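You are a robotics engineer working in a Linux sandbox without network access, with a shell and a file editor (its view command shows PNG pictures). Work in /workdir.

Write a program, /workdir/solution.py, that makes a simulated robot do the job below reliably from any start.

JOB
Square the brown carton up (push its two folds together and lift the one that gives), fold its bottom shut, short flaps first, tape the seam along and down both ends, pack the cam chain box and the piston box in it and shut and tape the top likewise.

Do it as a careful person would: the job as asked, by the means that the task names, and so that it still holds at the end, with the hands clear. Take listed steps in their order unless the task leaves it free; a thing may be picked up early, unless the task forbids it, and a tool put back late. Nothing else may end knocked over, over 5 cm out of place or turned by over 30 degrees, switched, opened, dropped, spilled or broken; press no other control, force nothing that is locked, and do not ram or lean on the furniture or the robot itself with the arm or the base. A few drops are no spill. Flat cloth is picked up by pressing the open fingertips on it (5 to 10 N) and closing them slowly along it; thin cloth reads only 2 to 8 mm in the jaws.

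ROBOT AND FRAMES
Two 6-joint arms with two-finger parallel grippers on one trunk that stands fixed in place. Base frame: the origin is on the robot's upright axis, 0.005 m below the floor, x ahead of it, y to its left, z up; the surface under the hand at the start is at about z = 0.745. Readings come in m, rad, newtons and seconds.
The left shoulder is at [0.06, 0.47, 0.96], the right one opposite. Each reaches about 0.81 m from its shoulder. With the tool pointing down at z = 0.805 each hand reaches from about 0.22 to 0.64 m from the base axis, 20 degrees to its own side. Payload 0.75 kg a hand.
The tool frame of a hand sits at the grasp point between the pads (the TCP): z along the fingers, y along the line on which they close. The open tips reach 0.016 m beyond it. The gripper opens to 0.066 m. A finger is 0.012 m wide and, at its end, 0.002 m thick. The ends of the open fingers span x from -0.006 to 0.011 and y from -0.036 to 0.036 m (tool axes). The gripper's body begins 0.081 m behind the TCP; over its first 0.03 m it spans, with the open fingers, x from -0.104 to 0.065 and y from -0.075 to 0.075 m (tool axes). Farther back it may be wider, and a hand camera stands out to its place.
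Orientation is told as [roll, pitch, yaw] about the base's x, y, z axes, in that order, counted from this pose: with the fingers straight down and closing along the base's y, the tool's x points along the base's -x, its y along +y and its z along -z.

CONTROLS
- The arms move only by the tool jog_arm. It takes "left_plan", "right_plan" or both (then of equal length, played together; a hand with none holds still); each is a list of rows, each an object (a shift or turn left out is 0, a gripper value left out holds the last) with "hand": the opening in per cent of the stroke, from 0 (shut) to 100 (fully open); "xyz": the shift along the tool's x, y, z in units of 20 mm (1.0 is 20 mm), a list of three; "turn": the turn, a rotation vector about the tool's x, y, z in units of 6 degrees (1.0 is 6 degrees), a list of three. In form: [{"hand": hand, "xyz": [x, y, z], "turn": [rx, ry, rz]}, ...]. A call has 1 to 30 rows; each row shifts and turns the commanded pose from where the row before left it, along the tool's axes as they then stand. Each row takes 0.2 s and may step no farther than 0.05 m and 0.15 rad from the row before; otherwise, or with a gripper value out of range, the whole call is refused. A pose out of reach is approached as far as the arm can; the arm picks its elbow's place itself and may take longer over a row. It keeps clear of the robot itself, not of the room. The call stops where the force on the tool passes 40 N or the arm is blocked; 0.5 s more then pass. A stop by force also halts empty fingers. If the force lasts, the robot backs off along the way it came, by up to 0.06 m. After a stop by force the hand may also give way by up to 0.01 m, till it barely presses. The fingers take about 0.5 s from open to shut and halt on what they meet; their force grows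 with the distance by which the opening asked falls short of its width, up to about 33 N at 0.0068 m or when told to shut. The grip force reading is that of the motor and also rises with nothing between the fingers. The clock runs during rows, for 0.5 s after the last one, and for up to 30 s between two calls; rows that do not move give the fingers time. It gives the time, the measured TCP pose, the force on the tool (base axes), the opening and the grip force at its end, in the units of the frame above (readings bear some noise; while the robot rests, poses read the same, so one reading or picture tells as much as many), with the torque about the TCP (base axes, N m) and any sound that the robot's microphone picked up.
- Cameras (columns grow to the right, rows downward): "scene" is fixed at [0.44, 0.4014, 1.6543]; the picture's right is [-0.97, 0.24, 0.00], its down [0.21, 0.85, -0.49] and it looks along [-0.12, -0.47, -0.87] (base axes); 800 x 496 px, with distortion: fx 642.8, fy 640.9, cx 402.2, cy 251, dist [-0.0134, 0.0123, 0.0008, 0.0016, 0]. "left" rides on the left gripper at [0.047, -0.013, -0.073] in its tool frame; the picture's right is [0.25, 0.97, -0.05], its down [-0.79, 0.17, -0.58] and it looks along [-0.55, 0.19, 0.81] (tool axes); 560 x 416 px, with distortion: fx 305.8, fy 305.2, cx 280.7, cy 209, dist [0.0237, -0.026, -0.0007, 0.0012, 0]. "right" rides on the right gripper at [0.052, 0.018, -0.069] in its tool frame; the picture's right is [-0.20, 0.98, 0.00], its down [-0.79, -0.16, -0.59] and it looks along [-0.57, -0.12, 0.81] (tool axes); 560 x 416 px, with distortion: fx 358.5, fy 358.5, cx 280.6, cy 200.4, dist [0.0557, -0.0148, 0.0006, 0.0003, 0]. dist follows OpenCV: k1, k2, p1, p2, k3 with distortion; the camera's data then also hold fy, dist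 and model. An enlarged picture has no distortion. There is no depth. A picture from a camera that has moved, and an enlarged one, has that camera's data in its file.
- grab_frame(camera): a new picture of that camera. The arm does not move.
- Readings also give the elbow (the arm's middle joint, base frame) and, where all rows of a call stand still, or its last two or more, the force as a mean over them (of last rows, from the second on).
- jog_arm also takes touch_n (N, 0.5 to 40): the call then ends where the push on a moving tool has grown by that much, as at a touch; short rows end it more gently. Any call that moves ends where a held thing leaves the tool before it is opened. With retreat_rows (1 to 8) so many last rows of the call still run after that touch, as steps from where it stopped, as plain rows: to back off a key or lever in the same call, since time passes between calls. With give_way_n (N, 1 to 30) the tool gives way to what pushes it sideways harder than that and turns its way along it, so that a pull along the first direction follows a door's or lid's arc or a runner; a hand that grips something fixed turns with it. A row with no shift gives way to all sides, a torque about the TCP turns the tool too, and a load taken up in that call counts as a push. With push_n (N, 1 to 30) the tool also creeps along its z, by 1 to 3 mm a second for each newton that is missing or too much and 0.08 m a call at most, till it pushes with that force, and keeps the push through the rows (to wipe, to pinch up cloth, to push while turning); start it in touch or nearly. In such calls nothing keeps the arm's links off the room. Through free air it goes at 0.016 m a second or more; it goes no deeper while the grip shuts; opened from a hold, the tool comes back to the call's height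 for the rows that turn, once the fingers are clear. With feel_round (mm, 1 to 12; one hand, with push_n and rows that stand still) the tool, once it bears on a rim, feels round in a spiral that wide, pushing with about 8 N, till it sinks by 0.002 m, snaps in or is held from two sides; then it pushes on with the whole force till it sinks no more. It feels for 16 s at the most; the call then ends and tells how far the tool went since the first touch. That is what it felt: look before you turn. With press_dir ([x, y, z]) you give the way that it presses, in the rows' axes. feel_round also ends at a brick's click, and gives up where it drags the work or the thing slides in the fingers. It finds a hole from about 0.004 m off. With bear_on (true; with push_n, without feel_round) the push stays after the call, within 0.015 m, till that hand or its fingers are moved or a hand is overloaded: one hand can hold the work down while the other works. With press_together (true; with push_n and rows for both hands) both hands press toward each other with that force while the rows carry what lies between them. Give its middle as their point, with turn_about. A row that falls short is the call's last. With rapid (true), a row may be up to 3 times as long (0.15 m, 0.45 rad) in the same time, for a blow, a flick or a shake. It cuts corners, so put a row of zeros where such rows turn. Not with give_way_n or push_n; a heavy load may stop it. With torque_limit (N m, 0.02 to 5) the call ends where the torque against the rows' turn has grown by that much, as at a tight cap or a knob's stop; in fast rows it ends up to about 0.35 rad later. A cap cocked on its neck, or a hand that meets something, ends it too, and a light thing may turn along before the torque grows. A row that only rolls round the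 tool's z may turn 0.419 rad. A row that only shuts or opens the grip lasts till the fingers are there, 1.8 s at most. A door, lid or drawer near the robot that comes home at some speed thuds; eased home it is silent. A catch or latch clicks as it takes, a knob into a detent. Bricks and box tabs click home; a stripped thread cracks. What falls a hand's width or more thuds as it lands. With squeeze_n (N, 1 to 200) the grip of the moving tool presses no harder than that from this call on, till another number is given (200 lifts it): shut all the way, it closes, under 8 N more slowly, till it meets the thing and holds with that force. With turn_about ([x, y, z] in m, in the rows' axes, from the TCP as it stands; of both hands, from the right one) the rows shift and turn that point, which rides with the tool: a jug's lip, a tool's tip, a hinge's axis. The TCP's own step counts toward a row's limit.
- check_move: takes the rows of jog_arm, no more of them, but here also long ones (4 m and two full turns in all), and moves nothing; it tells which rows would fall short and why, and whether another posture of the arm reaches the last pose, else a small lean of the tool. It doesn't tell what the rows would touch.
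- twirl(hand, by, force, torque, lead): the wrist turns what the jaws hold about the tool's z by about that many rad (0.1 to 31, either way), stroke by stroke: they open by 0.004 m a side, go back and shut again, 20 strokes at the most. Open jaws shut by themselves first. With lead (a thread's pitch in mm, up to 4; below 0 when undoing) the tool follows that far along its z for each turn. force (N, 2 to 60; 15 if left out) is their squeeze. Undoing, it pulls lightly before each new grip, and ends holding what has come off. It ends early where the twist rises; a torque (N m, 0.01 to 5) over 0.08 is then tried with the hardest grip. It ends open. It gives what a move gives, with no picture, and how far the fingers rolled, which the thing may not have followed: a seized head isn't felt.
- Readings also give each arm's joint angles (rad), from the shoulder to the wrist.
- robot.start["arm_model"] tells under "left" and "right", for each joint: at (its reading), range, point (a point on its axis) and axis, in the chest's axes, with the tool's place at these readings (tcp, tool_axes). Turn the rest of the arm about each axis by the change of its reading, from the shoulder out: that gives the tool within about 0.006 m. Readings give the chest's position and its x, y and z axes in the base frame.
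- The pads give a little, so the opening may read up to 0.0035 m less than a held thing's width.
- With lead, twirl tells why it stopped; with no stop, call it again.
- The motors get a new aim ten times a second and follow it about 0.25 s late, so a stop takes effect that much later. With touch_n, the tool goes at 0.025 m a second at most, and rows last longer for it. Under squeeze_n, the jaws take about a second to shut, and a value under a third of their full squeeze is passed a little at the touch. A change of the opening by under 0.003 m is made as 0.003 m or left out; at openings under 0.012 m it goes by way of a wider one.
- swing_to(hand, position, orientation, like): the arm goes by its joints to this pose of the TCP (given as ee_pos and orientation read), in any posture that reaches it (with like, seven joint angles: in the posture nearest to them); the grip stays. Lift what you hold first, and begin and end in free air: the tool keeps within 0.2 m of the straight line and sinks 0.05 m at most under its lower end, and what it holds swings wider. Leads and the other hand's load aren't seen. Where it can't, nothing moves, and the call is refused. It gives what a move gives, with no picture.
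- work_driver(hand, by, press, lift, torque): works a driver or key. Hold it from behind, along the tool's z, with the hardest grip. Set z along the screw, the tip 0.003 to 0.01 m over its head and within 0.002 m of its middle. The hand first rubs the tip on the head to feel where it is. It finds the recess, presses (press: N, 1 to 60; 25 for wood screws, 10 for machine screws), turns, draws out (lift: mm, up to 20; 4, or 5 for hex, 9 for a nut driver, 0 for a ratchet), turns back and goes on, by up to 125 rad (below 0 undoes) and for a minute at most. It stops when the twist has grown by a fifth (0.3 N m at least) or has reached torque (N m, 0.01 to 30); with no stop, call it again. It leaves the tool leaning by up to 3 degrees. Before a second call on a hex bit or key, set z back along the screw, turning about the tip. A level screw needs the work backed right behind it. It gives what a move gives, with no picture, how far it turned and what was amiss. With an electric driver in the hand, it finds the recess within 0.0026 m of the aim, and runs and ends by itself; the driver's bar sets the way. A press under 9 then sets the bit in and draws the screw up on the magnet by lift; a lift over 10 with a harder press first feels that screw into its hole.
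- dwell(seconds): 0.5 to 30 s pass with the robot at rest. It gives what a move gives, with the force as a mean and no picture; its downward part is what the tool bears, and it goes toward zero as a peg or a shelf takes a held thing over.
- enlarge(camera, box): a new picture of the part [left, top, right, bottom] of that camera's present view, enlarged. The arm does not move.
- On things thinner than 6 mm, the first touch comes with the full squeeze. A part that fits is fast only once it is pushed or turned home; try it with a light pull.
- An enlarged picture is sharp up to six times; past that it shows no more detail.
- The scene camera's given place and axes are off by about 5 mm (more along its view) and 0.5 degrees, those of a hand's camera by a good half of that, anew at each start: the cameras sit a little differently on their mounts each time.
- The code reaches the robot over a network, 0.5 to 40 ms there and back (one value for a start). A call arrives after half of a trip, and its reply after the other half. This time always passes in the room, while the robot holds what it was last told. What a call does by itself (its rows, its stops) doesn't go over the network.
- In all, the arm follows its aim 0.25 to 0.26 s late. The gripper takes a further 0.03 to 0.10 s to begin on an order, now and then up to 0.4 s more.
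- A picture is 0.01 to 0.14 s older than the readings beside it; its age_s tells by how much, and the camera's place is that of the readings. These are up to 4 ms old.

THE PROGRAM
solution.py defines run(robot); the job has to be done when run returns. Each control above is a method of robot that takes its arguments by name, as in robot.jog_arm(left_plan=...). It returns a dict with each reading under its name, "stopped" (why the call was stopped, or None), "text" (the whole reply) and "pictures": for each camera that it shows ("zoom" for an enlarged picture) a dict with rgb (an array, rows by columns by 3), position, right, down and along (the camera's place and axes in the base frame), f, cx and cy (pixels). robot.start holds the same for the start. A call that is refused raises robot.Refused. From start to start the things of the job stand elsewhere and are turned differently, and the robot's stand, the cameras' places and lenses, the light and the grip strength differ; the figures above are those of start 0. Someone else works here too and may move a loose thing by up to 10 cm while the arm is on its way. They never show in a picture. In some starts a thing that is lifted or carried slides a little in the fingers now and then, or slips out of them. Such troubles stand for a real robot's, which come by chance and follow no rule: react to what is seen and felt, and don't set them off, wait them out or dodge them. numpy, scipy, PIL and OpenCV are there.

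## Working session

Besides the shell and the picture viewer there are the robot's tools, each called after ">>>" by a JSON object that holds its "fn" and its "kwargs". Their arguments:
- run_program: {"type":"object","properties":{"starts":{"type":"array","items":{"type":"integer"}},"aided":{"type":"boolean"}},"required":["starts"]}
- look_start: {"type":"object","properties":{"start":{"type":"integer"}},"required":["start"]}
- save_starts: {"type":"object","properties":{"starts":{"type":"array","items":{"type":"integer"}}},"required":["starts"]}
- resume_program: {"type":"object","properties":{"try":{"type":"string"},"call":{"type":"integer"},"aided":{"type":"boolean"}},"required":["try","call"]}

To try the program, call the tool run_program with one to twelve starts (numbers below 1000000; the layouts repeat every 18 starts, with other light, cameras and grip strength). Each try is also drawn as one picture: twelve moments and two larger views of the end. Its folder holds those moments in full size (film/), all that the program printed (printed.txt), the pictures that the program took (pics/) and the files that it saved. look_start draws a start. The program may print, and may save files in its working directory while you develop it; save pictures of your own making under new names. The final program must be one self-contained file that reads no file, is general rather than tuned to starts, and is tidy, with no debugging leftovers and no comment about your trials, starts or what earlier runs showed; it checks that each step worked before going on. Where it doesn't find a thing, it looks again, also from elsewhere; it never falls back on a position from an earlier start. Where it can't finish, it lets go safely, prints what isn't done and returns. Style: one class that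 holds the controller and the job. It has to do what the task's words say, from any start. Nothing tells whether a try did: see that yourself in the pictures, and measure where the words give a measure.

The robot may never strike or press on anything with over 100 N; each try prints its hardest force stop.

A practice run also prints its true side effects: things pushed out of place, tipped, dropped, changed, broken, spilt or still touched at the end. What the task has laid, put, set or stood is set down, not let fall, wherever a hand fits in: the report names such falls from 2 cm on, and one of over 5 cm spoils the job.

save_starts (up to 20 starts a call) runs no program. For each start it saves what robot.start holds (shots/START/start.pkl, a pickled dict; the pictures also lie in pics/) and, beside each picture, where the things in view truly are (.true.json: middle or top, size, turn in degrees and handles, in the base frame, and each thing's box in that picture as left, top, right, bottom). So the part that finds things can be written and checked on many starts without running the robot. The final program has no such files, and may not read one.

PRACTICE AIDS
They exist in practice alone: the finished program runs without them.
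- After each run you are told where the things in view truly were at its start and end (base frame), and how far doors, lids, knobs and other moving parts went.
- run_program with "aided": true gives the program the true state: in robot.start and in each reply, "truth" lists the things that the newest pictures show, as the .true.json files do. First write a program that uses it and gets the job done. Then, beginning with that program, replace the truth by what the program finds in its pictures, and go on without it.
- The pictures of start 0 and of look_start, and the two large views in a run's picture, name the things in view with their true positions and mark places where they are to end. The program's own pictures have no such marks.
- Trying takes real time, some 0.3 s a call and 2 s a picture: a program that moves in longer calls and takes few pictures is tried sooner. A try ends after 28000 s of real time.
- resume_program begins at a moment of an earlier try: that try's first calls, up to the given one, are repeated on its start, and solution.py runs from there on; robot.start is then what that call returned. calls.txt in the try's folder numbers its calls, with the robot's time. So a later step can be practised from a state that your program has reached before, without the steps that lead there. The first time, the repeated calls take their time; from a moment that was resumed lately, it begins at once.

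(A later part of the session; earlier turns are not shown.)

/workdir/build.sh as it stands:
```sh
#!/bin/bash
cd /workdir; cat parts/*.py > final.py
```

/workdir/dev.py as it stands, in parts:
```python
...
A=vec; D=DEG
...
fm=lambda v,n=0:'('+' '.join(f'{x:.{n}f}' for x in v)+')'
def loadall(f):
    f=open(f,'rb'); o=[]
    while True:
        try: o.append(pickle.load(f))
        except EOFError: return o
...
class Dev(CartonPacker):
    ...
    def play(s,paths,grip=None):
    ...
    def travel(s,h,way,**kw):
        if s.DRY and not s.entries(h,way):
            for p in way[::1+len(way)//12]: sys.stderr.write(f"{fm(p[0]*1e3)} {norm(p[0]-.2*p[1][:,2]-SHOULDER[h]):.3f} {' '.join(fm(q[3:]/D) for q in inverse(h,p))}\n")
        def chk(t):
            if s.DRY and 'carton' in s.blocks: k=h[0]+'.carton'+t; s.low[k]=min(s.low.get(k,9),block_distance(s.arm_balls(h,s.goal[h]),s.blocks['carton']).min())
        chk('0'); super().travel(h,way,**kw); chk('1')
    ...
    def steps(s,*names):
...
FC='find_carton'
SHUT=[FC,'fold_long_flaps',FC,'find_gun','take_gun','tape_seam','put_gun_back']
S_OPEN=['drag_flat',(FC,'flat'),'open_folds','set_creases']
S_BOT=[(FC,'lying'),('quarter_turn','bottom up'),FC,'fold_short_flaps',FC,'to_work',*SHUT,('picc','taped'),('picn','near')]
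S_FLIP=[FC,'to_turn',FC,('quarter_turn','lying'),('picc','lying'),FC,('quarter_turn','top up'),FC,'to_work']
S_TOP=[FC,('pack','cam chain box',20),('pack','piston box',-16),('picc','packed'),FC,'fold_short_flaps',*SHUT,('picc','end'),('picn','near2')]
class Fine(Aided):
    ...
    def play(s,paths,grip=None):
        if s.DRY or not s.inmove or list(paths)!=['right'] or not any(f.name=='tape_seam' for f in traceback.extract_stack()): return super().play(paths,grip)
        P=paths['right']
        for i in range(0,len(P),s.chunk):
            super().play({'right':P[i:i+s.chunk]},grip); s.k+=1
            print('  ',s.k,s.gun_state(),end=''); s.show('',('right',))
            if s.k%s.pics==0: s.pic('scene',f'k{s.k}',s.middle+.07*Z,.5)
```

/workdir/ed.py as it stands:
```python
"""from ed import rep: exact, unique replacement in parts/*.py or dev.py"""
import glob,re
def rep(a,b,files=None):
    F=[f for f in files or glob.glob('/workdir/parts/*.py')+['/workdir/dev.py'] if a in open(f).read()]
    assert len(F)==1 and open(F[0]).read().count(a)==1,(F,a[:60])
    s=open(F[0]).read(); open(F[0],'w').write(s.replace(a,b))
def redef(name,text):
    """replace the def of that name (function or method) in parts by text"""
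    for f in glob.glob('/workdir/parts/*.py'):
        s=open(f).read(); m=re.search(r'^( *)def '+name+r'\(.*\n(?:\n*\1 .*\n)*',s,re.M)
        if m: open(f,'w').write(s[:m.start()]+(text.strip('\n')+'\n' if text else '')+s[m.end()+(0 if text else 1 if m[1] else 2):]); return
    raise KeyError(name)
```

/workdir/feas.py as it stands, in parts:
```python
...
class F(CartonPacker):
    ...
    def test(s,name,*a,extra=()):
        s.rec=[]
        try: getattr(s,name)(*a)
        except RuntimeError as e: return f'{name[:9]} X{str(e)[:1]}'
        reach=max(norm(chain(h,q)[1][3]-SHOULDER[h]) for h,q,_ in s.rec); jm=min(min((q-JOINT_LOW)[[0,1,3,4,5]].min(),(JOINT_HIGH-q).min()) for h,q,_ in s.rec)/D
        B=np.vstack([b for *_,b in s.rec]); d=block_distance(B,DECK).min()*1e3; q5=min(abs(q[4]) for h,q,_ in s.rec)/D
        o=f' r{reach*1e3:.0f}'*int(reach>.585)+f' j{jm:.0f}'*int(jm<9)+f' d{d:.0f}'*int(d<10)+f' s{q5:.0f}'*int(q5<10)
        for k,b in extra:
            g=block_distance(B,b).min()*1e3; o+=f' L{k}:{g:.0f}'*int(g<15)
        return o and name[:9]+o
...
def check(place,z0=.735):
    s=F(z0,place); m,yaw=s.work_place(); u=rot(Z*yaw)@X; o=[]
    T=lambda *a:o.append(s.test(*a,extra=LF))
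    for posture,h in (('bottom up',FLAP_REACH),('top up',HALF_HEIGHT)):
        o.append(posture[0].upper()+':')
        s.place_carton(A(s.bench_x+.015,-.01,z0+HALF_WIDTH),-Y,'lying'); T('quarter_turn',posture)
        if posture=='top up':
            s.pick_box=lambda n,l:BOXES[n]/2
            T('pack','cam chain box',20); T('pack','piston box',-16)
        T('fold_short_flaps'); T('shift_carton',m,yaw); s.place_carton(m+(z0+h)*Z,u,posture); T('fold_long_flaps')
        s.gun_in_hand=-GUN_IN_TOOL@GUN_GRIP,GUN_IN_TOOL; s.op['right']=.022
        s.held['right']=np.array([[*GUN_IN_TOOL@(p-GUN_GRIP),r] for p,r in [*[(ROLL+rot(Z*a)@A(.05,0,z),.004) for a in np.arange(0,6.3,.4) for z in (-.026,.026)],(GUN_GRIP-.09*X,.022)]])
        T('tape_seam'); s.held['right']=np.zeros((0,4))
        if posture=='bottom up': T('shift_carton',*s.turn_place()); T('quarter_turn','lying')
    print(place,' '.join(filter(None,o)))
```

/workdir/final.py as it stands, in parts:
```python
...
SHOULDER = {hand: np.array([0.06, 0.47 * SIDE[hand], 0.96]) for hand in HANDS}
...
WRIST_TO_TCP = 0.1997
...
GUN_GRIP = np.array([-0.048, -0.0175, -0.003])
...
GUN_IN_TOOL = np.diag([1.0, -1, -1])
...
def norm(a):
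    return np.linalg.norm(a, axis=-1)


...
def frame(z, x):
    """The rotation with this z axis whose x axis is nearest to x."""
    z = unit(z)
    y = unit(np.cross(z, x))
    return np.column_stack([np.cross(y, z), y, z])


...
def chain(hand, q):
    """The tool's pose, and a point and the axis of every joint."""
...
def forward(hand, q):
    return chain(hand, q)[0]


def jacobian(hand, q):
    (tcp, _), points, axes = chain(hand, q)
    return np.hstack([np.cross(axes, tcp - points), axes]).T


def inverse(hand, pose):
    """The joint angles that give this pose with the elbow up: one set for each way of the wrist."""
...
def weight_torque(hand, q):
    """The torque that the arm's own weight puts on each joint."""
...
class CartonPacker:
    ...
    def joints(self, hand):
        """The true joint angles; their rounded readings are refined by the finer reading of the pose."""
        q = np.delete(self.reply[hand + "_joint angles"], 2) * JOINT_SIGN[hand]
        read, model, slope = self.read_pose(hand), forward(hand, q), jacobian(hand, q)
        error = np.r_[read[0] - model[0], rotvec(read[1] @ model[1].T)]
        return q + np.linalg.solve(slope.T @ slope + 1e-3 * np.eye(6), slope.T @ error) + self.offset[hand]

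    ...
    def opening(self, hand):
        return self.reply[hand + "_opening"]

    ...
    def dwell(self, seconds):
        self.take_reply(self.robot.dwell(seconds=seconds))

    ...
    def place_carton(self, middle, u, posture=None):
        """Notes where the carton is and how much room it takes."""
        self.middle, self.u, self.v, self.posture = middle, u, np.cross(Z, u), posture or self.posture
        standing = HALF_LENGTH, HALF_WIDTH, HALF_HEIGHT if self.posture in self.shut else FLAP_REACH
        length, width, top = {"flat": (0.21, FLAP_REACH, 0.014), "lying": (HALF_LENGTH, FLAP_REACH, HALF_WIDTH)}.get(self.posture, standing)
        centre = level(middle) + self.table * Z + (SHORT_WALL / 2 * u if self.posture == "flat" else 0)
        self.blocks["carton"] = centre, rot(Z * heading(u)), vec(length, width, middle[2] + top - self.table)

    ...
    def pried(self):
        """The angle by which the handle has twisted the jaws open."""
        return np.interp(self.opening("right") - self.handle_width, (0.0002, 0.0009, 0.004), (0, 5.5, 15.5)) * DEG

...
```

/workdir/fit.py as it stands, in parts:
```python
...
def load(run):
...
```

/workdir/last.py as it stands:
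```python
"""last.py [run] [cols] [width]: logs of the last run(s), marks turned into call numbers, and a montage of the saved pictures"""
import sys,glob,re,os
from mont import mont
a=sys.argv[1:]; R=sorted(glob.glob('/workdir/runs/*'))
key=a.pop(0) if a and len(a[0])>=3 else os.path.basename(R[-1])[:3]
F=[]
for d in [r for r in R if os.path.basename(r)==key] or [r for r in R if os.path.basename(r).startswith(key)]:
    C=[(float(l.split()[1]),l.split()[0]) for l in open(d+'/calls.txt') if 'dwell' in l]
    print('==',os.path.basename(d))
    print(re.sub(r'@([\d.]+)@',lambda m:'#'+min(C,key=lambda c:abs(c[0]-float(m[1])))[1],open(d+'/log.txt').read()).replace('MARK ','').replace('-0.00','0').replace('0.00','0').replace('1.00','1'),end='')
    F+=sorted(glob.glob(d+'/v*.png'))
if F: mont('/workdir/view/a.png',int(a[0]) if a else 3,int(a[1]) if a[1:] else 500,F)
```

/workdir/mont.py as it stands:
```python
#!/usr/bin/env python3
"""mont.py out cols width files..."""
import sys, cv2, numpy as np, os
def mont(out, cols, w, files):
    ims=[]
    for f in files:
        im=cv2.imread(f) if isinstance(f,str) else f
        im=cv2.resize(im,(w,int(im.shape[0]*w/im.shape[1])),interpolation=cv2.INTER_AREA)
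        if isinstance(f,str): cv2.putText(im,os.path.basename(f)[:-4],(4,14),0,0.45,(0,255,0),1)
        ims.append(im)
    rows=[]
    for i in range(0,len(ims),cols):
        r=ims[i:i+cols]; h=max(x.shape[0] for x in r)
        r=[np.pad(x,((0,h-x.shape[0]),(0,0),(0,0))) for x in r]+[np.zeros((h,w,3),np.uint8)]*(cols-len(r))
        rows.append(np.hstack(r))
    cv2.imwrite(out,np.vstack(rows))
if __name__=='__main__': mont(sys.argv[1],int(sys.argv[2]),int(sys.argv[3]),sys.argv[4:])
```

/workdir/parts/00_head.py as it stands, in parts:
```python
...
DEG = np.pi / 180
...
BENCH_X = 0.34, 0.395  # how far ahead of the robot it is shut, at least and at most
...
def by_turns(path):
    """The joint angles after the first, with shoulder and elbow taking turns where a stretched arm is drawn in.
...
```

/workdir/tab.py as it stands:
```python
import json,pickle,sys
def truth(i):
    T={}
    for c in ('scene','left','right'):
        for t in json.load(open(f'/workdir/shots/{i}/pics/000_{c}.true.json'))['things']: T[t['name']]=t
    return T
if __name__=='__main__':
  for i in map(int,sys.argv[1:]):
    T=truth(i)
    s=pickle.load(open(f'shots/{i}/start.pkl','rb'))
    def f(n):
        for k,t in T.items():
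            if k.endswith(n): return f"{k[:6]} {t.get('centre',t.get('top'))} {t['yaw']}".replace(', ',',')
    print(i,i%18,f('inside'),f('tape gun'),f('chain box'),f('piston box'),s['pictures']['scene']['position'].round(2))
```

View /workdir/runs/064_start14/film.png

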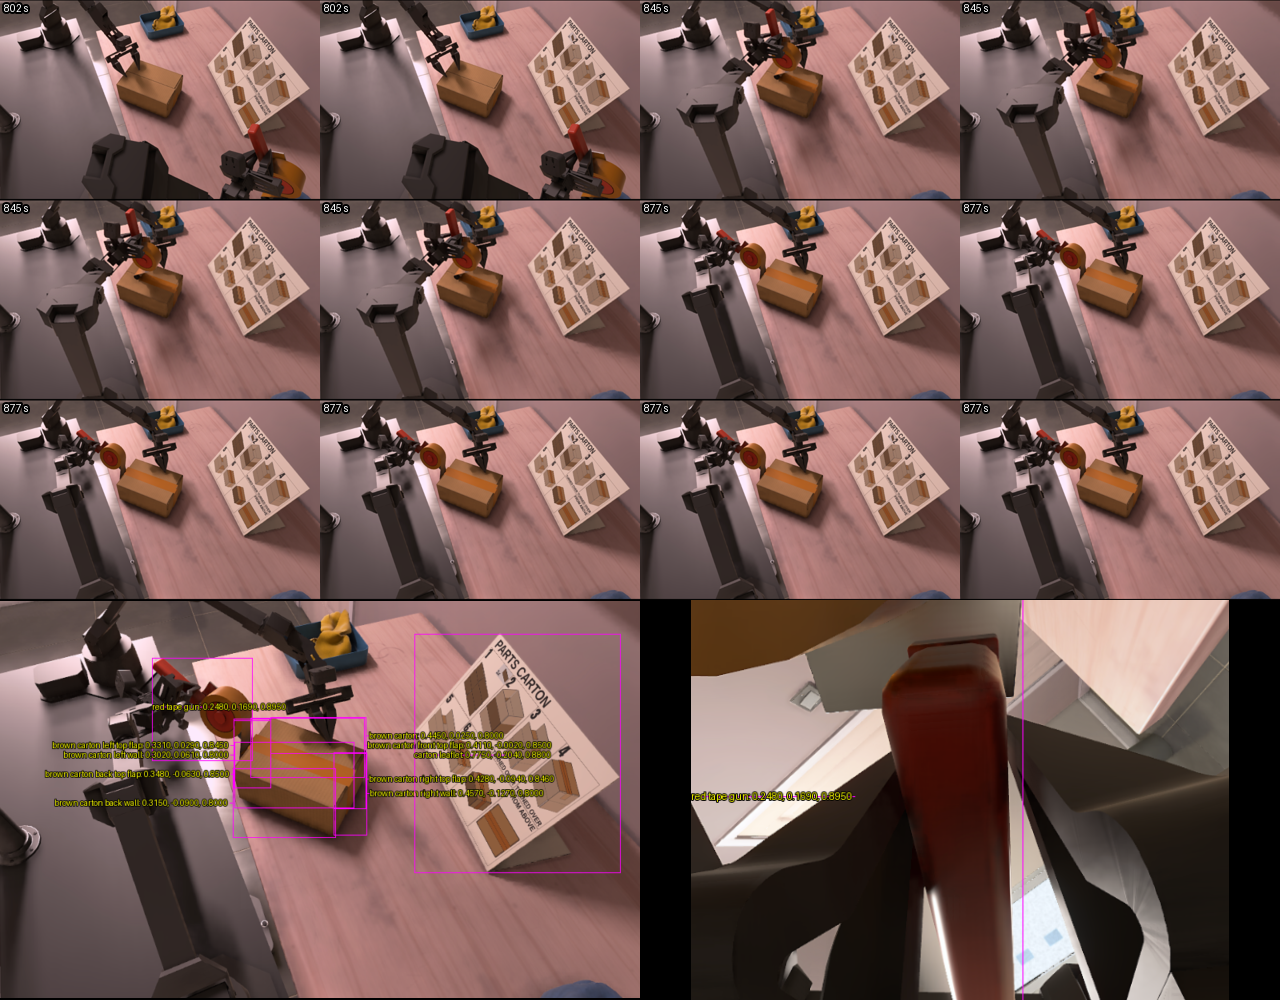

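```bash
cd /workdir && cat > solution.py <<'E'
import sys; sys.path.insert(0,'/workdir')
from dev import *
final.by_turns=lambda p:p[1:]
class T(Aided):
    def at(s,r,z,w=(90,-52,-148)):
        q=inverse('right',(SHOULDER['right']+A(r,0,z)+WRIST_TO_TCP*Z,np.eye(3)))[0]; q[0]=-10*D; q[3:]=A(*w)*D; return q
    def goq(s,q): s.play({'right':list(np.linspace(s.goal['right'],q,int(abs(q-s.goal['right']).max()/.04)+2)[1:])})
    def rep(s):
        q=s.goal['right']; (tcp,R),pts,ax=chain('right',q); F=A(*s.reply['right_wrist_force']); tau=np.cross(ax,pts[3]-pts)[:3]@F
        return f"{norm(F):.0f}N{fm(tau[1:],1)}{fm((s.joints('right')-q)[1:3]*1e3)}"
    def go(s):
        s.verbose=False
        s.travel('right',[forward('right',s.at(.45,.02))],wrist=-1)
        for r in (.45,.5,.53,.545,.555,.565,.575,.585):
            q=s.at(r,0); s.goq(q); m,pl=s.load['right']; w=-9.81*m*Z
            G=weight_torque('right',q)+jacobian('right',q).T@np.r_[w,np.cross(forward('right',q)[1]@pl,w)]
            print(r,fm(G[1:3],1),s.rep(),end=' | ')
            for k in range(4): s.goq(s.goal['right']-A(0,.015,.002,0,0,0)); print(s.rep(),end=' ')
            print()
def run(robot):
    c=T(robot); c.done=()
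    c.steps('go')
E
python3 dry.py 056 271
```

```text
 go  r.Ft:-11;dry ok
```

>>> {"fn": "resume_program", "kwargs": {"try": "056_start14", "call": 271, "aided": true}}

```text
start 14: the program ran to its end; ended at 837 s after 32 calls; force stops 1, the hardest at 40 N; side effects: parts carton back top is still touched; parts carton front top is still touched; carton gun is still touched; picture: runs/065_start14/film.png
truly, at the start (base frame, m): brown carton middle [0.39, -0.14, 0.749], turned -87.0 degrees; cam chain box middle [0.37, 0.198, 0.761], turned -102.0 degrees; brown carton inside top [0.346, -0.142, 0.836], turned -87.0 degrees; piston box middle [0.479, 0.224, 0.773], turned -32.0 degrees; brown carton left wall middle [0.389, -0.105, 0.756], turned to 2.0 degrees (shut 90.0, open 0.0); brown carton left bottom flap middle [0.299, -0.109, 0.756], turned to 0.0 degrees (shut 90.0, open 0.0); brown carton front bottom flap middle [0.297, -0.145, 0.749], turned to 0.0 degrees (shut 90.0, open 0.0); brown carton left top flap middle [0.479, -0.101, 0.756], turned to 0.0 degrees (shut 90.0, open 0.0); brown carton front top flap middle [0.484, -0.136, 0.749], turned to 0.0 degrees (shut 90.0, open 0.0); brown carton back wall middle [0.398, -0.31, 0.759], turned to 178.0 degrees (shut 90.0, open 0.0); brown carton back bottom flap middle [0.305, -0.314, 0.759], turned to 0.0 degrees (shut 90.0, open 0.0); brown carton back top flap middle [0.492, -0.306, 0.759], turned to 0.0 degrees (shut 90.0, open 0.0); brown carton right wall middle [0.4, -0.345, 0.752], turned to 2.0 degrees (shut 90.0, open 0.0); brown carton right bottom flap middle [0.31, -0.349, 0.752], turned to -0.0 degrees (shut 90.0, open 0.0); brown carton right top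 flap middle [0.49, -0.341, 0.752], turned to -0.0 degrees (shut 90.0, open 0.0); red tape gun middle [0.438, -0.503, 0.776], turned -14.0 degrees
truly, at the end (base frame, m): brown carton middle [0.445, 0.025, 0.8], turned -51.0 degrees; brown carton left top flap middle [0.331, 0.029, 0.845], turned to 92.0 degrees (shut 90.0, open 0.0); red tape gun middle [0.638, -0.753, 0.919], turned -158.0 degrees; brown carton front top flap middle [0.411, -0.002, 0.852], turned to 87.5 degrees (shut 90.0, open 0.0); brown carton back top flap middle [0.348, -0.063, 0.853], turned to 87.0 degrees (shut 90.0, open 0.0); brown carton back wall middle [0.315, -0.09, 0.8], turned to 92.2 degrees (shut 90.0, open 0.0); blue work t-shirt middle [0.592, -0.742, 0.792], its own corners (two of the hem, then the upper outer ends) [[0.542, -0.839, 0.749], [0.563, -0.809, 0.749], [0.625, -0.843, 0.779], [0.61, -0.842, 0.751]], the middle of its top edge [0.618, -0.682, 0.822], 13% lying open; brown carton right top flap middle [0.428, -0.094, 0.846], turned to 90.4 degrees (shut 90.0, open 0.0); brown carton right wall middle [0.457, -0.127, 0.8], turned to 87.8 degrees (shut 90.0, open 0.0)
truly, parts that move: brown carton left wall turns from 90 (shut) to 0 (open) degrees: 2 at the start, 2 to 87.8 on the way, 87.8 at the end; brown carton left bottom flap turns from 90 (shut) to 0 (open) degrees: 0 at the start, 0 to 0 on the way, 0 at the end; brown carton front bottom flap turns from 90 (shut) to 0 (open) degrees: 0 at the start, 0 to 0 on the way, 0 at the end; brown carton left top flap turns from 90 (shut) to 0 (open) degrees: 0 at the start, 0 to 92 on the way, 92 at the end; brown carton front top flap turns from 90 (shut) to 0 (open) degrees: 0 at the start, 0 to 90.3 on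 the way, 87.5 at the end; brown carton back wall turns from 90 (shut) to 0 (open) degrees: 178 at the start, 92.2 to 178 on the way, 92.2 at the end; brown carton back bottom flap turns from 90 (shut) to 0 (open) degrees: 0 at the start, 0 to 0 on the way, 0 at the end; brown carton back top flap turns from 90 (shut) to 0 (open) degrees: 0 at the start, 0 to 90.3 on the way, 87 at the end
```

```bash
cd /workdir && python3 last.py
```

```text
== 065_start14
from 056_start14
0.45 (8.7 3.6) 4N(-0.4 -0.9)(-0 5) | 14N(6.1 2.8)(-4 8) 14N(6.4 3.2)(-1 4) 15N(6.0 1.5)(-1 2) 13N(6.0 3.0)(4 -2) 
0.5 (9.7 4.1) 19N(-0.8 2.8)(3 -4) | 15N(6.3 1.8)(2 -6) 14N(6.9 3.4)(5 -6) 13N(6.5 2.8)(4 -4) 14N(6.7 2.5)(1 -2) 
0.53 (10.2 4.3) 22N(-0.4 3.1)(-3 -0) | 13N(6.7 3.3)(-1 -6) 13N(6.9 3.0)(2 -4) 16N(8.0 3.3)(2 -7) 15N(6.8 2.3)(-0 -4) 
0.545 (10.5 4.4) 24N(-0.8 2.8)(-0 1) | 14N(7.8 3.8)(1 -2) 13N(7.2 3.3)(-2 -2) 13N(7.3 3.5)(0 -4) 17N(7.0 2.0)(-1 -3) 
0.555 (10.7 4.5) 24N(-1.0 2.4)(-6 11) | 18N(9.2 3.7)(8 8) 27N(12.1 4.0)(24 2) 34N(14.6 4.7)(39 4) FAIL go a move was stopped (stopped in row 1 (right hand): the force on the tool passed its limit at 40 N (the readings are from after the stop); the commanded pose is now the measured one) [18, 7, 64, 330]
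   l(1 -0 3)3N r(-0 -0 -0)7N t[92 90 88 87] (380 -33 800)-50 
```

```bash
cd /workdir && cat > solution.py <<'E'
import sys; sys.path.insert(0,'/workdir')
from dev import *
final.by_turns=lambda p:p[1:]
class T(Aided):
    def at(s,r,z,w=(90,-52,-120)):
        q=inverse('right',(SHOULDER['right']+A(r,0,z)+WRIST_TO_TCP*Z,np.eye(3)))[0]; q[0]=75*D; q[3:]=A(*w)*D; return q
    def goq(s,q): s.play({'right':list(np.linspace(s.goal['right'],q,int(abs(q-s.goal['right']).max()/.04)+2)[1:])})
    def rep(s):
        q=s.goal['right']; (tcp,R),pts,ax=chain('right',q); F=A(*s.reply['right_wrist_force']); tau=np.cross(ax,pts[3]-pts)[:3]@F
        return f"{norm(F):.0f}N{fm(tau[1:],1)}{fm((s.joints('right')-q)[1:3]*1e3)}"
    def away(s): s.travel('left',[(A(.25,.6,1.1),frame(A(.5,.3,-.8),-X))])
    def go(s):
        print('grip',s.reply['right_grip_force'],s.opening('right'))
        s.travel('right',[forward('right',s.at(.45,.02))],wrist=-1)
        for again in (0,1):
          o=[]
          for r in np.arange(.49,.595,.01):
            q=s.at(r,0); s.goq(q); m,pl=s.load['right']; w=-9.81*m*Z
            G=weight_torque('right',q)+jacobian('right',q).T@np.r_[w,np.cross(forward('right',q)[1]@pl,w)]
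            s.goq(s.goal['right']-A(0,.028,.002,0,0,0)); o.append(f'{r:.2f} G{G[1]:.1f} '+s.rep())
            if (s.joints('right')-s.goal['right'])[1]>.018: break
          print(o[0],*o[-2:],sep=' | ')
          if again: break
          q=s.goal['right'].copy(); q[4]=-100*D; s.goq(q); q2=s.at(.49,.02); q2[4]=q[4]; q=q.copy(); q[1]=q2[1]; q[2]-=.003; s.goq(q); s.goq(q2); s.goq(s.at(.49,0.03))
          for k in range(4): s.dwell(30)
def run(robot):
    c=T(robot); c.done=()
    c.steps('survey','away','take_gun','go')
E
for i in 5 12 3 7; do python3 dry.py $i; done
```

```text
 away  l.column:3; take_gun  r.table:1 r.gun:-31; go  r.Ft:-18 r.table:-3;dry ok
 away  l.column:3; take_gun  r.table:1 r.gun:-30; go  r.Ft:-18 r.table:-8 r.carton1:9;dry ok
 away  l.column:3; take_gun  r.table:1 r.gun:-32; go  r.Ft:-18 r.table:3;dry ok
 away  l.column:3; take_gun  r.table:1 r.gun:-32; go  r.Ft:-18 r.table:-10 r.cam:-36 r.piston:-1 r.carton1:4;dry ok
```

```bash
cd /workdir && sed -i 's/(90,-52,-120)/(90,-52,-165)/; s/A(.25,.6,1.1)/A(.45,.55,1.1)/' solution.py && for i in 5 12 3 7; do python3 dry.py $i; done
```

```text
 take_gun  r.table:1 r.gun:-31; go  r.Ft:-19;dry ok
 take_gun  r.table:1 r.gun:-30; go  r.Ft:-19;dry ok
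 take_gun  r.table:1 r.gun:-32; go  r.Ft:-19;dry ok
 take_gun  r.table:1 r.gun:-32; go  r.Ft:-19;dry ok
```

>>> {"fn": "run_program", "kwargs": {"starts": [5,12,3,7], "aided": true}}

```text
start 5: the program ran to its end; ended at 201 s after 49 calls; force stops 0; side effects: carton gun is still touched; picture: runs/066_start5/film.png
truly, at the start (base frame, m): brown carton middle [0.422, -0.101, 0.742], turned -87.0 degrees; cam chain box middle [0.325, 0.145, 0.753], turned 5.0 degrees; brown carton inside top [0.377, -0.103, 0.828], turned -87.0 degrees; piston box middle [0.479, 0.146, 0.764], turned -108.0 degrees; brown carton back bottom flap middle [0.337, -0.276, 0.751], turned to 0.0 degrees (shut 90.0, open 0.0); brown carton back wall middle [0.431, -0.271, 0.751], turned to 178.0 degrees (shut 90.0, open 0.0); brown carton front bottom flap middle [0.328, -0.106, 0.742], turned to 0.0 degrees (shut 90.0, open 0.0); brown carton left bottom flap middle [0.33, -0.071, 0.749], turned to 0.0 degrees (shut 90.0, open 0.0); brown carton left wall middle [0.42, -0.066, 0.749], turned to 2.0 degrees (shut 90.0, open 0.0); brown carton back top flap middle [0.525, -0.265, 0.751], turned to 0.0 degrees (shut 90.0, open 0.0); brown carton front top flap middle [0.515, -0.096, 0.742], turned to 0.0 degrees (shut 90.0, open 0.0); brown carton left top flap middle [0.509, -0.061, 0.749], turned to 0.0 degrees (shut 90.0, open 0.0); blue towel tub middle [0.617, 0.413, 0.768], turned -91.0 degrees; yellow towel middle [0.649, 0.409, 0.77], its own corners [[0.61, 0.414, 0.745], [0.546, 0.339, 0.761], [0.725, 0.317, 0.745], [0.746, 0.532, 0.767]], 29% lying open; red tape gun middle [0.495, -0.521, 0.769], turned -9.0 degrees; carton leaflet middle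 [0.784, -0.103, 0.873], turned -95.0 degrees
truly, at the end (base frame, m): brown carton middle [0.422, -0.101, 0.742], turned -87.0 degrees; cam chain box middle [0.325, 0.145, 0.753], turned 5.0 degrees; brown carton inside top [0.377, -0.103, 0.828], turned -87.0 degrees; piston box middle [0.479, 0.146, 0.764], turned -108.0 degrees; red tape gun middle [0.389, 0.077, 0.93], turned -76.0 degrees; brown carton left wall middle [0.42, -0.066, 0.749], turned to 2.0 degrees (shut 90.0, open 0.0); brown carton left bottom flap middle [0.33, -0.071, 0.749], turned to 0.0 degrees (shut 90.0, open 0.0); brown carton left top flap middle [0.509, -0.061, 0.749], turned to 0.0 degrees (shut 90.0, open 0.0); brown carton front bottom flap middle [0.328, -0.106, 0.742], turned to 0.0 degrees (shut 90.0, open 0.0); brown carton front top flap middle [0.515, -0.096, 0.742], turned to 0.0 degrees (shut 90.0, open 0.0); blue towel tub middle [0.617, 0.413, 0.768], turned -91.0 degrees; yellow towel middle [0.649, 0.409, 0.77], its own corners [[0.61, 0.414, 0.745], [0.546, 0.339, 0.761], [0.725, 0.317, 0.745], [0.746, 0.532, 0.767]], 29% lying open; brown carton back wall middle [0.431, -0.271, 0.751], turned to 178.0 degrees (shut 90.0, open 0.0); brown carton back bottom flap middle [0.337, -0.276, 0.751], turned to 0.0 degrees (shut 90.0, open 0.0); brown carton back top flap middle [0.525, -0.265, 0.751], turned to 0.0 degrees (shut 90.0, open 0.0)
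truly, parts that move: brown carton back bottom flap turns from 90 (shut) to 0 (open) degrees: 0 at the start, 0 to 0 on the way, 0 at the end; brown carton back wall turns from 90 (shut) to 0 (open) degrees: 178 at the start, 178 to 178 on the way, 178 at the end; brown carton front bottom flap turns from 90 (shut) to 0 (open) degrees: 0 at the start, 0 to 0 on the way, 0 at the end; brown carton left bottom flap turns from 90 (shut) to 0 (open) degrees: 0 at the start, 0 to 0 on the way, 0 at the end; brown carton left wall turns from 90 (shut) to 0 (open) degrees: 2 at the start, 2 to 2 on the way, 2 at the end; brown carton back top flap turns from 90 (shut) to 0 (open) degrees: 0 at the start, 0 to 0 on the way, 0 at the end; brown carton front top flap turns from 90 (shut) to 0 (open) degrees: 0 at the start, 0 to 0 on the way, 0 at the end; brown carton left top flap turns from 90 (shut) to 0 (open) degrees: 0 at the start, 0 to 0 on the way, 0 at the end

start 12: the program ran to its end; ended at 196 s after 45 calls; force stops 0; side effects: carton gun is still touched; picture: runs/066_start12/film.png
truly, at the start (base frame, m): brown carton middle [0.467, -0.086, 0.747], turned -106.0 degrees; cam chain box middle [0.379, 0.217, 0.759], turned 36.0 degrees; brown carton inside top [0.424, -0.073, 0.833], turned -106.0 degrees; piston box middle [0.533, 0.221, 0.771], turned 130.0 degrees; brown carton front bottom flap middle [0.377, -0.06, 0.747], turned to 0.0 degrees (shut 90.0, open 0.0); brown carton left bottom flap middle [0.39, -0.027, 0.754], turned to 0.0 degrees (shut 90.0, open 0.0); brown carton left wall middle [0.477, -0.052, 0.754], turned to 2.0 degrees (shut 90.0, open 0.0); brown carton back bottom flap middle [0.329, -0.222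, 0.757], turned to 0.0 degrees (shut 90.0, open 0.0); brown carton back wall middle [0.419, -0.249, 0.757], turned to 178.0 degrees (shut 90.0, open 0.0); brown carton front top flap middle [0.557, -0.113, 0.747], turned to 0.0 degrees (shut 90.0, open 0.0); brown carton left top flap middle [0.563, -0.078, 0.754], turned to 0.0 degrees (shut 90.0, open 0.0); brown carton back top flap middle [0.509, -0.276, 0.757], turned to 0.0 degrees (shut 90.0, open 0.0); carton leaflet middle [0.777, -0.001, 0.878], turned -102.0 degrees; red tape gun middle [0.502, -0.473, 0.774], turned 0.0 degrees
truly, at the end (base frame, m): brown carton middle [0.467, -0.086, 0.747], turned -106.0 degrees; cam chain box middle [0.379, 0.217, 0.759], turned 36.0 degrees; piston box middle [0.533, 0.221, 0.771], turned 130.0 degrees; red tape gun middle [0.41, 0.073, 0.927], turned -61.0 degrees; brown carton left bottom flap middle [0.39, -0.027, 0.754], turned to 0.0 degrees (shut 90.0, open 0.0); brown carton front bottom flap middle [0.377, -0.06, 0.747], turned to 0.0 degrees (shut 90.0, open 0.0); brown carton left wall middle [0.477, -0.052, 0.754], turned to 2.0 degrees (shut 90.0, open 0.0); brown carton left top flap middle [0.563, -0.078, 0.754], turned to 0.0 degrees (shut 90.0, open 0.0); brown carton front top flap middle [0.557, -0.113, 0.747], turned to 0.0 degrees (shut 90.0, open 0.0); brown carton back bottom flap middle [0.329, -0.222, 0.757], turned to 0.0 degrees (shut 90.0, open 0.0); brown carton back wall middle [0.419, -0.249, 0.757], turned to 178.0 degrees (shut 90.0, open 0.0); yellow towel middle [0.652, 0.494, 0.774], its own corners [[0.619, 0.5, 0.75], [0.56, 0.426, 0.761], [0.667, 0.424, 0.751], [0.729, 0.615, 0.778]], 25% lying open; blue towel tub middle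 [0.629, 0.498, 0.773], turned -91.0 degrees; carton leaflet middle [0.777, -0.001, 0.878], turned -102.0 degrees; brown carton back top flap middle [0.509, -0.276, 0.757], turned to 0.0 degrees (shut 90.0, open 0.0)
truly, parts that move: brown carton front bottom flap turns from 90 (shut) to 0 (open) degrees: 0 at the start, 0 to 0 on the way, 0 at the end; brown carton left bottom flap turns from 90 (shut) to 0 (open) degrees: 0 at the start, 0 to 0 on the way, 0 at the end; brown carton left wall turns from 90 (shut) to 0 (open) degrees: 2 at the start, 2 to 2 on the way, 2 at the end; brown carton back bottom flap turns from 90 (shut) to 0 (open) degrees: 0 at the start, 0 to 0 on the way, 0 at the end; brown carton back wall turns from 90 (shut) to 0 (open) degrees: 178 at the start, 178 to 178 on the way, 178 at the end; brown carton front top flap turns from 90 (shut) to 0 (open) degrees: 0 at the start, 0 to 0 on the way, 0 at the end; brown carton left top flap turns from 90 (shut) to 0 (open) degrees: 0 at the start, 0 to 0 on the way, 0 at the end; brown carton back top flap turns from 90 (shut) to 0 (open) degrees: 0 at the start, 0 to 0 on the way, 0 at the end

start 3: the program ran to its end; ended at 55 s after 34 calls; force stops 1, the hardest at 40 N; side effects: carton gun is still touched; picture: runs/066_start3/film.png
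truly, at the start (base frame, m): brown carton middle [0.43, -0.106, 0.733], turned -80.0 degrees; cam chain box middle [0.368, 0.182, 0.745], turned -74.0 degrees; brown carton inside top [0.386, -0.114, 0.82], turned -80.0 degrees; piston box middle [0.574, 0.228, 0.756], turned -116.0 degrees; brown carton left wall middle [0.424, -0.071, 0.74], turned to 2.0 degrees (shut 90.0, open 0.0); brown carton left bottom flap middle [0.335, -0.087, 0.74], turned to 0.0 degrees (shut 90.0, open 0.0); brown carton front bottom flap middle [0.338, -0.123, 0.733], turned to 0.0 degrees (shut 90.0, open 0.0); brown carton left top flap middle [0.512, -0.055, 0.74], turned to 0.0 degrees (shut 90.0, open 0.0); brown carton front top flap middle [0.522, -0.089, 0.733], turned to 0.0 degrees (shut 90.0, open 0.0); brown carton back wall middle [0.46, -0.273, 0.743], turned to 178.0 degrees (shut 90.0, open 0.0); brown carton back bottom flap middle [0.368, -0.29, 0.743], turned to 0.0 degrees (shut 90.0, open 0.0); brown carton back top flap middle [0.552, -0.256, 0.743], turned to 0.0 degrees (shut 90.0, open 0.0); red tape gun middle [0.442, -0.512, 0.761], turned 15.0 degrees
truly, at the end (base frame, m): brown carton middle [0.43, -0.106, 0.733], turned -80.0 degrees; cam chain box middle [0.368, 0.182, 0.745], turned -74.0 degrees; piston box middle [0.574, 0.228, 0.756], turned -116.0 degrees; red tape gun middle [0.404, 0.008, 0.949], turned -81.0 degrees; brown carton left wall middle [0.424, -0.071, 0.74], turned to 2.0 degrees (shut 90.0, open 0.0); brown carton left bottom flap middle [0.335, -0.087, 0.74], turned to 0.0 degrees (shut 90.0, open 0.0); brown carton left top flap middle [0.512, -0.055, 0.74], turned to 0.0 degrees (shut 90.0, open 0.0); brown carton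 front bottom flap middle [0.338, -0.123, 0.733], turned to 0.0 degrees (shut 90.0, open 0.0); brown carton front top flap middle [0.522, -0.089, 0.733], turned to 0.0 degrees (shut 90.0, open 0.0); brown carton back wall middle [0.46, -0.273, 0.743], turned to 178.0 degrees (shut 90.0, open 0.0); brown carton back bottom flap middle [0.368, -0.29, 0.743], turned to 0.0 degrees (shut 90.0, open 0.0); brown carton back top flap middle [0.552, -0.256, 0.743], turned to 0.0 degrees (shut 90.0, open 0.0); blue towel tub middle [0.674, 0.423, 0.762], turned -95.0 degrees; yellow towel middle [0.701, 0.422, 0.762], its own corners [[0.668, 0.424, 0.737], [0.596, 0.357, 0.752], [0.648, 0.389, 0.773], [0.777, 0.55, 0.779]], 24% lying open
truly, parts that move: brown carton left wall turns from 90 (shut) to 0 (open) degrees: 2 at the start, 2 to 2 on the way, 2 at the end; brown carton left bottom flap turns from 90 (shut) to 0 (open) degrees: 0 at the start, 0 to 0 on the way, 0 at the end; brown carton front bottom flap turns from 90 (shut) to 0 (open) degrees: 0 at the start, 0 to 0 on the way, 0 at the end; brown carton left top flap turns from 90 (shut) to 0 (open) degrees: 0 at the start, 0 to 0 on the way, 0 at the end; brown carton front top flap turns from 90 (shut) to 0 (open) degrees: 0 at the start, 0 to 0 on the way, 0 at the end; brown carton back wall turns from 90 (shut) to 0 (open) degrees: 178 at the start, 178 to 178 on the way, 178 at the end; brown carton back bottom flap turns from 90 (shut) to 0 (open) degrees: 0 at the start, 0 to 0 on the way, 0 at the end; brown carton back top flap turns from 90 (shut) to 0 (open) degrees: 0 at the start, 0 to 0 on the way, 0 at the end

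start 7: the program ran to its end; ended at 207 s after 55 calls; force stops 0; side effects: carton gun is still touched; picture: runs/066_start7/film.png
truly, at the start (base frame, m): brown carton middle [0.41, -0.241, 0.746], turned -112.0 degrees; cam chain box middle [0.371, -0.027, 0.758], turned 129.0 degrees; brown carton inside top [0.369, -0.224, 0.833], turned -112.0 degrees; piston box middle [0.475, -0.024, 0.769], turned -16.0 degrees; brown carton back wall middle [0.348, -0.399, 0.756], turned to 178.0 degrees (shut 90.0, open 0.0); brown carton back bottom flap middle [0.26, -0.364, 0.756], turned to 0.0 degrees (shut 90.0, open 0.0); brown carton back top flap middle [0.435, -0.433, 0.756], turned to 0.0 degrees (shut 90.0, open 0.0); brown carton front bottom flap middle [0.323, -0.206, 0.746], turned to 0.0 degrees (shut 90.0, open 0.0); brown carton left wall middle [0.423, -0.208, 0.753], turned to 2.0 degrees (shut 90.0, open 0.0); brown carton left bottom flap middle [0.339, -0.175, 0.753], turned to 0.0 degrees (shut 90.0, open 0.0); brown carton front top flap middle [0.497, -0.275, 0.746], turned to 0.0 degrees (shut 90.0, open 0.0); brown carton left top flap middle [0.507, -0.241, 0.753], turned to 0.0 degrees (shut 90.0, open 0.0); red tape gun middle [0.315, -0.707, 0.773], turned -15.0 degrees; carton leaflet middle [0.714, -0.404, 0.877], turned -118.0 degrees
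truly, at the end (base frame, m): brown carton middle [0.41, -0.241, 0.746], turned -112.0 degrees; cam chain box middle [0.371, -0.027, 0.758], turned 129.0 degrees; brown carton inside top [0.369, -0.224, 0.833], turned -112.0 degrees; piston box middle [0.475, -0.024, 0.769], turned -16.0 degrees; red tape gun middle [0.399, 0.098, 0.938], turned -68.0 degrees; blue towel tub middle [0.695, 0.201, 0.774], turned -105.0 degrees; brown carton left bottom flap middle [0.339, -0.175, 0.753], turned to 0.0 degrees (shut 90.0, open 0.0); yellow towel middle [0.719, 0.197, 0.777], its own corners [[0.687, 0.214, 0.749], [0.61, 0.144, 0.761], [0.683, 0.16, 0.776], [0.815, 0.284, 0.762]], 21% lying open; brown carton left wall middle [0.423, -0.208, 0.753], turned to 2.0 degrees (shut 90.0, open 0.0); brown carton front bottom flap middle [0.323, -0.206, 0.746], turned to 0.0 degrees (shut 90.0, open 0.0); brown carton left top flap middle [0.507, -0.241, 0.753], turned to 0.0 degrees (shut 90.0, open 0.0)
truly, parts that move: brown carton back wall turns from 90 (shut) to 0 (open) degrees: 178 at the start, 178 to 178 on the way, 178 at the end; brown carton back bottom flap turns from 90 (shut) to 0 (open) degrees: 0 at the start, 0 to 0 on the way, 0 at the end; brown carton back top flap turns from 90 (shut) to 0 (open) degrees: 0 at the start, 0 to 0 on the way, 0 at the end; brown carton front bottom flap turns from 90 (shut) to 0 (open) degrees: 0 at the start, 0 to 0 on the way, 0 at the end; brown carton left wall turns from 90 (shut) to 0 (open) degrees: 2 at the start, 2 to 2 on the way, 2 at the end; brown carton left bottom flap turns from 90 (shut) to 0 (open) degrees: 0 at the start, 0 to 0 on the way, 0 at the end; brown carton front top flap turns from 90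 (shut) to 0 (open) degrees: 0 at the start, 0 to 0 on the way, 0 at the end; brown carton left top flap turns from 90 (shut) to 0 (open) degrees: 0 at the start, 0 to 0 on the way, 0 at the end
```

```bash
cd /workdir && python3 last.py | cut -c1-250
```

```text
== 066_start12
survey #3  
away #5  
take_gun #14  
grip 23.5 0.0217
0.49 G9.5 14N(6.9 3.2)(2 1) | 0.52 G10.1 15N(7.0 2.5)(-0 -1) | 0.53 G10.3 20N(9.8 3.6)(20 0)
0.49 G9.5 13N(6.2 2.9)(1 -5) | 0.52 G10.1 14N(7.2 3.5)(5 -9) | 0.53 G10.3 32N(11.5 2.2)(22 -3)
go #45  
== 066_start3
survey #3  
away #5  
take_gun #14  
grip 23.0 0.0221
0.49 G9.5 13N(6.5 2.8)(12 -18) | 0.53 G10.3 18N(6.9 1.6)(3 -7) | 0.54 G10.5 24N(10.8 3.6)(26 -8)
FAIL go a move was stopped (stopped in row 9 (right hand): the force on the tool passed its limit at 40 N (the readings are from after the stop); the commanded pose is now the measured one) [24, 7, 64, 330]
   l(0 -0 -0)2N r(-0 -0 0)13N  
== 066_start5
survey #3  
away #5  
take_gun #14  
grip 25.9 0.0218
0.49 G9.5 13N(6.3 3.2)(1 -6) | 0.53 G10.3 13N(6.7 3.0)(4 -8) | 0.54 G10.4 28N(11.6 3.3)(27 -5)
0.49 G9.5 13N(6.6 3.2)(-2 -1) | 0.53 G10.3 14N(7.0 3.0)(1 -2) | 0.54 G10.4 23N(11.1 3.9)(23 -7)
go #49  
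== 066_start7
survey #3  
away #5  
take_gun #14  
grip 33.3 0.022
0.49 G9.5 12N(5.6 3.1)(4 -4) | 0.54 G10.5 12N(6.3 2.6)(-4 0) | 0.55 G10.6 24N(10.6 3.4)(19 5)
0.49 G9.5 14N(6.7 3.8)(-5 -4) | 0.55 G10.6 20N(10.4 4.3)(17 2) | 0.56 G10.8 28N(11.8 3.7)(26 -2)
go #55  
```

```bash
cd /workdir && python3 - <<'E'
from dev import *
for r in ('056_start14','052_start14'):
  for m in loadall(f'runs/{r}/marks.pkl'): print(r,m['done'][-1:],m['reply']['right_grip_force'],m['reply']['right_opening'])
S=pickle.load(open('shots/3/start.pkl','rb')); print(S.keys()); print(S.get('text'))
E
```

```text
056_start14 ('to_work',) 0.1 0.0658
056_start14 ('pack',) 0.0 0.0658
056_start14 ('pack',) 0.1 0.0658
056_start14 ('fold_short_flaps',) 0.1 0.0658
056_start14 ('fold_long_flaps',) 0.0 0.0658
056_start14 ('take_gun',) 28.6 0.0218
052_start14 ('tape_seam',) 29.2 0.0218
052_start14 ('put_gun_back',) 0.1 0.0528
052_start14 ('to_turn',) 0.1 0.0658
052_start14 ('quarter_turn',) 0.1 0.0658
dict_keys(['stopped', 'text', 'time_s', 'left_ee_pos', 'left_orientation', 'left_wrist_force', 'left_ft_torque', 'left_opening', 'left_grip_force', 'left_joint angles', 'left_elbow', 'right_ee_pos', 'right_orientation', 'right_wrist_force', 'right_ft_torque', 'right_opening', 'right_grip_force', 'right_joint angles', 'right_elbow', 'chest position', 'chest axes', 'pictures', 'arm_model'])
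time_s: 0.0
left_ee_pos: [0.3157, 0.1615, 1.0736]
left_orientation: [0.012, 0.007, 0.0]
left_wrist_force: [-0.8, 1.3, -0.3]
left_ft_torque: [0.02, 0.06, 0.02]
left_opening: 0.066
left_grip_force: 0.0
left_joint angles: [0.88, 0.154, 0.0, 1.33, -0.002, 1.672, 0.878]
left_elbow: [0.127, 0.389, 1.247]
right_ee_pos: [0.3957, -0.1347, 0.9766]
right_orientation: [-0.011, 0.009, 0.002]
right_wrist_force: [-0.3, 0.0, -0.5]
right_ft_torque: [0.06, -0.02, 0.02]
right_opening: 0.066
right_grip_force: 0.2
right_joint angles: [0.785, 0.428, 0.0, 1.25, -0.002, 1.478, 0.784]
right_elbow: [0.1869, -0.3439, 1.208]
chest position: [-0.0, 0.0001, 0.9599]
chest axes: [[1.0, 0.0003, 0.0], [-0.0003, 1.0, 0.0], [0.0, 0.0, 1.0]]
```

```bash
cd /workdir && python3 - <<'E'
from ed import rep
F=['/workdir/feas.py']
rep("""        for k,b in extra:""","""        if name=='tape_seam':
            pl=GUN_IN_TOOL@(.02*X-GUN_GRIP); w=-9.81*.26*Z
            o+=' G%.2f'%max((weight_torque(h,q)+jacobian(h,q).T@np.r_[w,np.cross(forward(h,q)[1]@pl,w)])[1] for h,q,_ in s.rec if h=='right')
        for k,b in extra:""",F)
rep("""        if posture=='top up':
            s.pick_box""","""        if posture=='top up':
            T('shift_carton',m,yaw); s.place_carton(m+(z0+h)*Z,u,posture)
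            s.pick_box""",F)
rep("""T('fold_short_flaps'); T('shift_carton',m,yaw); s.place""","""T('fold_short_flaps')
        if posture!='top up': T('shift_carton',m,yaw)
        s.place""",F)
E
./build.sh; time python3 - <<'E'
from feas import *
for x in (.34,.38):
  for y in (-.06,-.085):
    for hd in (-50,-45,-41): check((x,y,hd))
E
```

```text
(0.34, -0.06, -50) B: tape_seam G10.16 T: quarter_t d-2 tape_seam G10.08 L0:2 L10:12
(0.34, -0.06, -45) B: tape_seam G9.69 T: quarter_t d-2 fold_long s6 tape_seam s6 G9.64 L0:-4 L10:-2
(0.34, -0.06, -41) B: shift_car s9 fold_long s7 tape_seam G9.31 T: quarter_t d-2 fold_shor L0:12 L10:15 fold_long Xa tape_seam G9.29 L0:-7 L10:-6
(0.34, -0.085, -50) B: tape_seam G9.71 T: quarter_t d-2 fold_shor L0:13 fold_long s10 tape_seam G9.61 L0:-4 L10:9
(0.34, -0.085, -45) B: tape_seam G9.24 L0:13 T: quarter_t d-2 pack j8 fold_shor L0:6 fold_long s5 tape_seam s7 G9.19 L0:-5 L10:-5
(0.34, -0.085, -41) B: shift_car s6 fold_long s5 tape_seam G8.86 L0:10 L10:13 shift_car s8 T: quarter_t d-2 pack j7 fold_shor L0:1 L10:12 fold_long Xa tape_seam G8.84 L0:-18 L10:-4
(0.38, -0.06, -50) B: tape_seam G10.17 L0:-5 L10:-5 T: fold_shor L0:-8 L10:5 tape_seam G10.14 L0:-18 L10:-6
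(0.38, -0.06, -45) B: fold_long s8 tape_seam G9.69 L0:-15 L10:-6 T: fold_shor L0:-16 L10:-11 fold_long s9 tape_seam G9.69 L0:-31 L2:3 L10:-13
(0.38, -0.06, -41) B: fold_long Xr tape_seam G9.29 L0:-16 L10:-6 T: fold_shor L0:-21 L10:-22 fold_long s5 tape_seam s7 G9.32 L0:-25 L2:-5 L10:-11
(0.38, -0.085, -50) B: tape_seam G9.72 L0:-5 L10:-6 T: pack r588 j4 fold_shor L0:-19 L10:2 tape_seam G9.67 L0:-19 L10:-6
(0.38, -0.085, -45) B: fold_long s5 tape_seam G9.23 L0:-17 L10:-4 T: pack r592 j3 fold_shor L0:-27 L10:-14 fold_long s7 tape_seam G9.23 L0:-25 L2:5 L10:-8
(0.38, -0.085, -41) B: fold_long Xr tape_seam G8.84 L0:-18 L10:-6 T: shift_car L0:6 pack Xl fold_shor L0:-32 L10:-26 fold_long s3 tape_seam s8 G8.87 L0:-30 L2:-5 L10:-8
real	0m4.240s
user	0m4.357s
sys	0m0.039s
```

```bash
cd /workdir && cp parts/00_head.py /tmp/head_with_by_turns.py && python3 - <<'E'
from ed import rep,redef
redef('by_turns','')
rep('''        if list(paths) == ["right"] and self.load["right"][0]:
            paths = {"right": by_turns([self.goal["right"], *paths["right"]])}
''','')
rep("(-0.055, -0.05)), 0), np.interp(self.bench_x, BENCH_X, (-51.5, -46.5))","(-0.085, -0.068)), 0), np.interp(self.bench_x, BENCH_X, (-51, -47.5))")
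rep("(0.783, 0.85), (56, 72))","(0.783, 0.812), (62, 72))")
rep("(0.0002, 0.0009, 0.004), (0, 5.5, 15.5))","(0.0002, 0.0009, 0.004, 0.0076), (0, 5.5, 15.5, 25))")
rep("self.pried() < 12 * DEG","self.pried() < 20 * DEG")
E
./build.sh; python3 - <<'E'
from feas import *
for z in (.73,.75):
  for p in ((.34,-.085,-51),(.37,-.076,-49.1),(.395,-.068,-47.5)): check(p,z)
E
cat > solution.py <<'E'
import sys; sys.path.insert(0,'/workdir')
from dev import *
class T(Fine):
    def grip(s,h,p,squeeze=200): super().grip(h,p,21 if h=='right' and p==0 else squeeze)
def run(robot):
    c=T(robot); c.verbose=False
    c.steps(*S_BOT,*S_FLIP,*S_TOP)
E
python3 dry.py 054 207
```

```text
(0.34, -0.085, -51) B: tape_seam G9.81 T: quarter_t d-2 fold_shor L0:14 tape_seam d2 G9.84 L0:-3 L10:10
(0.37, -0.076, -49.1) B: tape_seam G9.80 L0:-3 L10:-2 T: pack j8 fold_shor L0:-10 L10:7 tape_seam d2 G9.87 L0:-16 L10:-6
(0.395, -0.068, -47.5) B: fold_long s8 tape_seam G9.81 L0:-17 L10:-4 T: pack j6 fold_shor L0:-30 L10:-20 tape_seam d2 G9.92 L0:-33 L2:-6 L10:-8
(0.34, -0.085, -51) B: tape_seam G9.76 T: quarter_t d1 tape_seam d1 G9.96 L0:-3
(0.37, -0.076, -49.1) B: tape_seam G9.75 L0:-6 L10:5 T: fold_shor L0:-4 L10:14 tape_seam d2 G9.97 L0:-18 L10:-6
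(0.395, -0.068, -47.5) B: fold_long s9 tape_seam G9.76 L0:-15 L10:-6 T: pack j8 fold_shor L0:-23 L10:-13 fold_long s10 tape_seam d2 G10.00 L0:-26 L2:1 L10:-8
 pack  l.table:-8 l.piston:11 l.cam:4 l.carton1:4 l.Fm:1; pack  l.table:-5 l.piston:3 l.carton1:6 l.Fm:7; fold_long_flaps  l.q5:12; take_gun  r.table:1 r.gun:-30; tape_seam  r.deck:1 r.arm:5; put_gun_back  r.table:-19 r.gun:-26;dry ok
```

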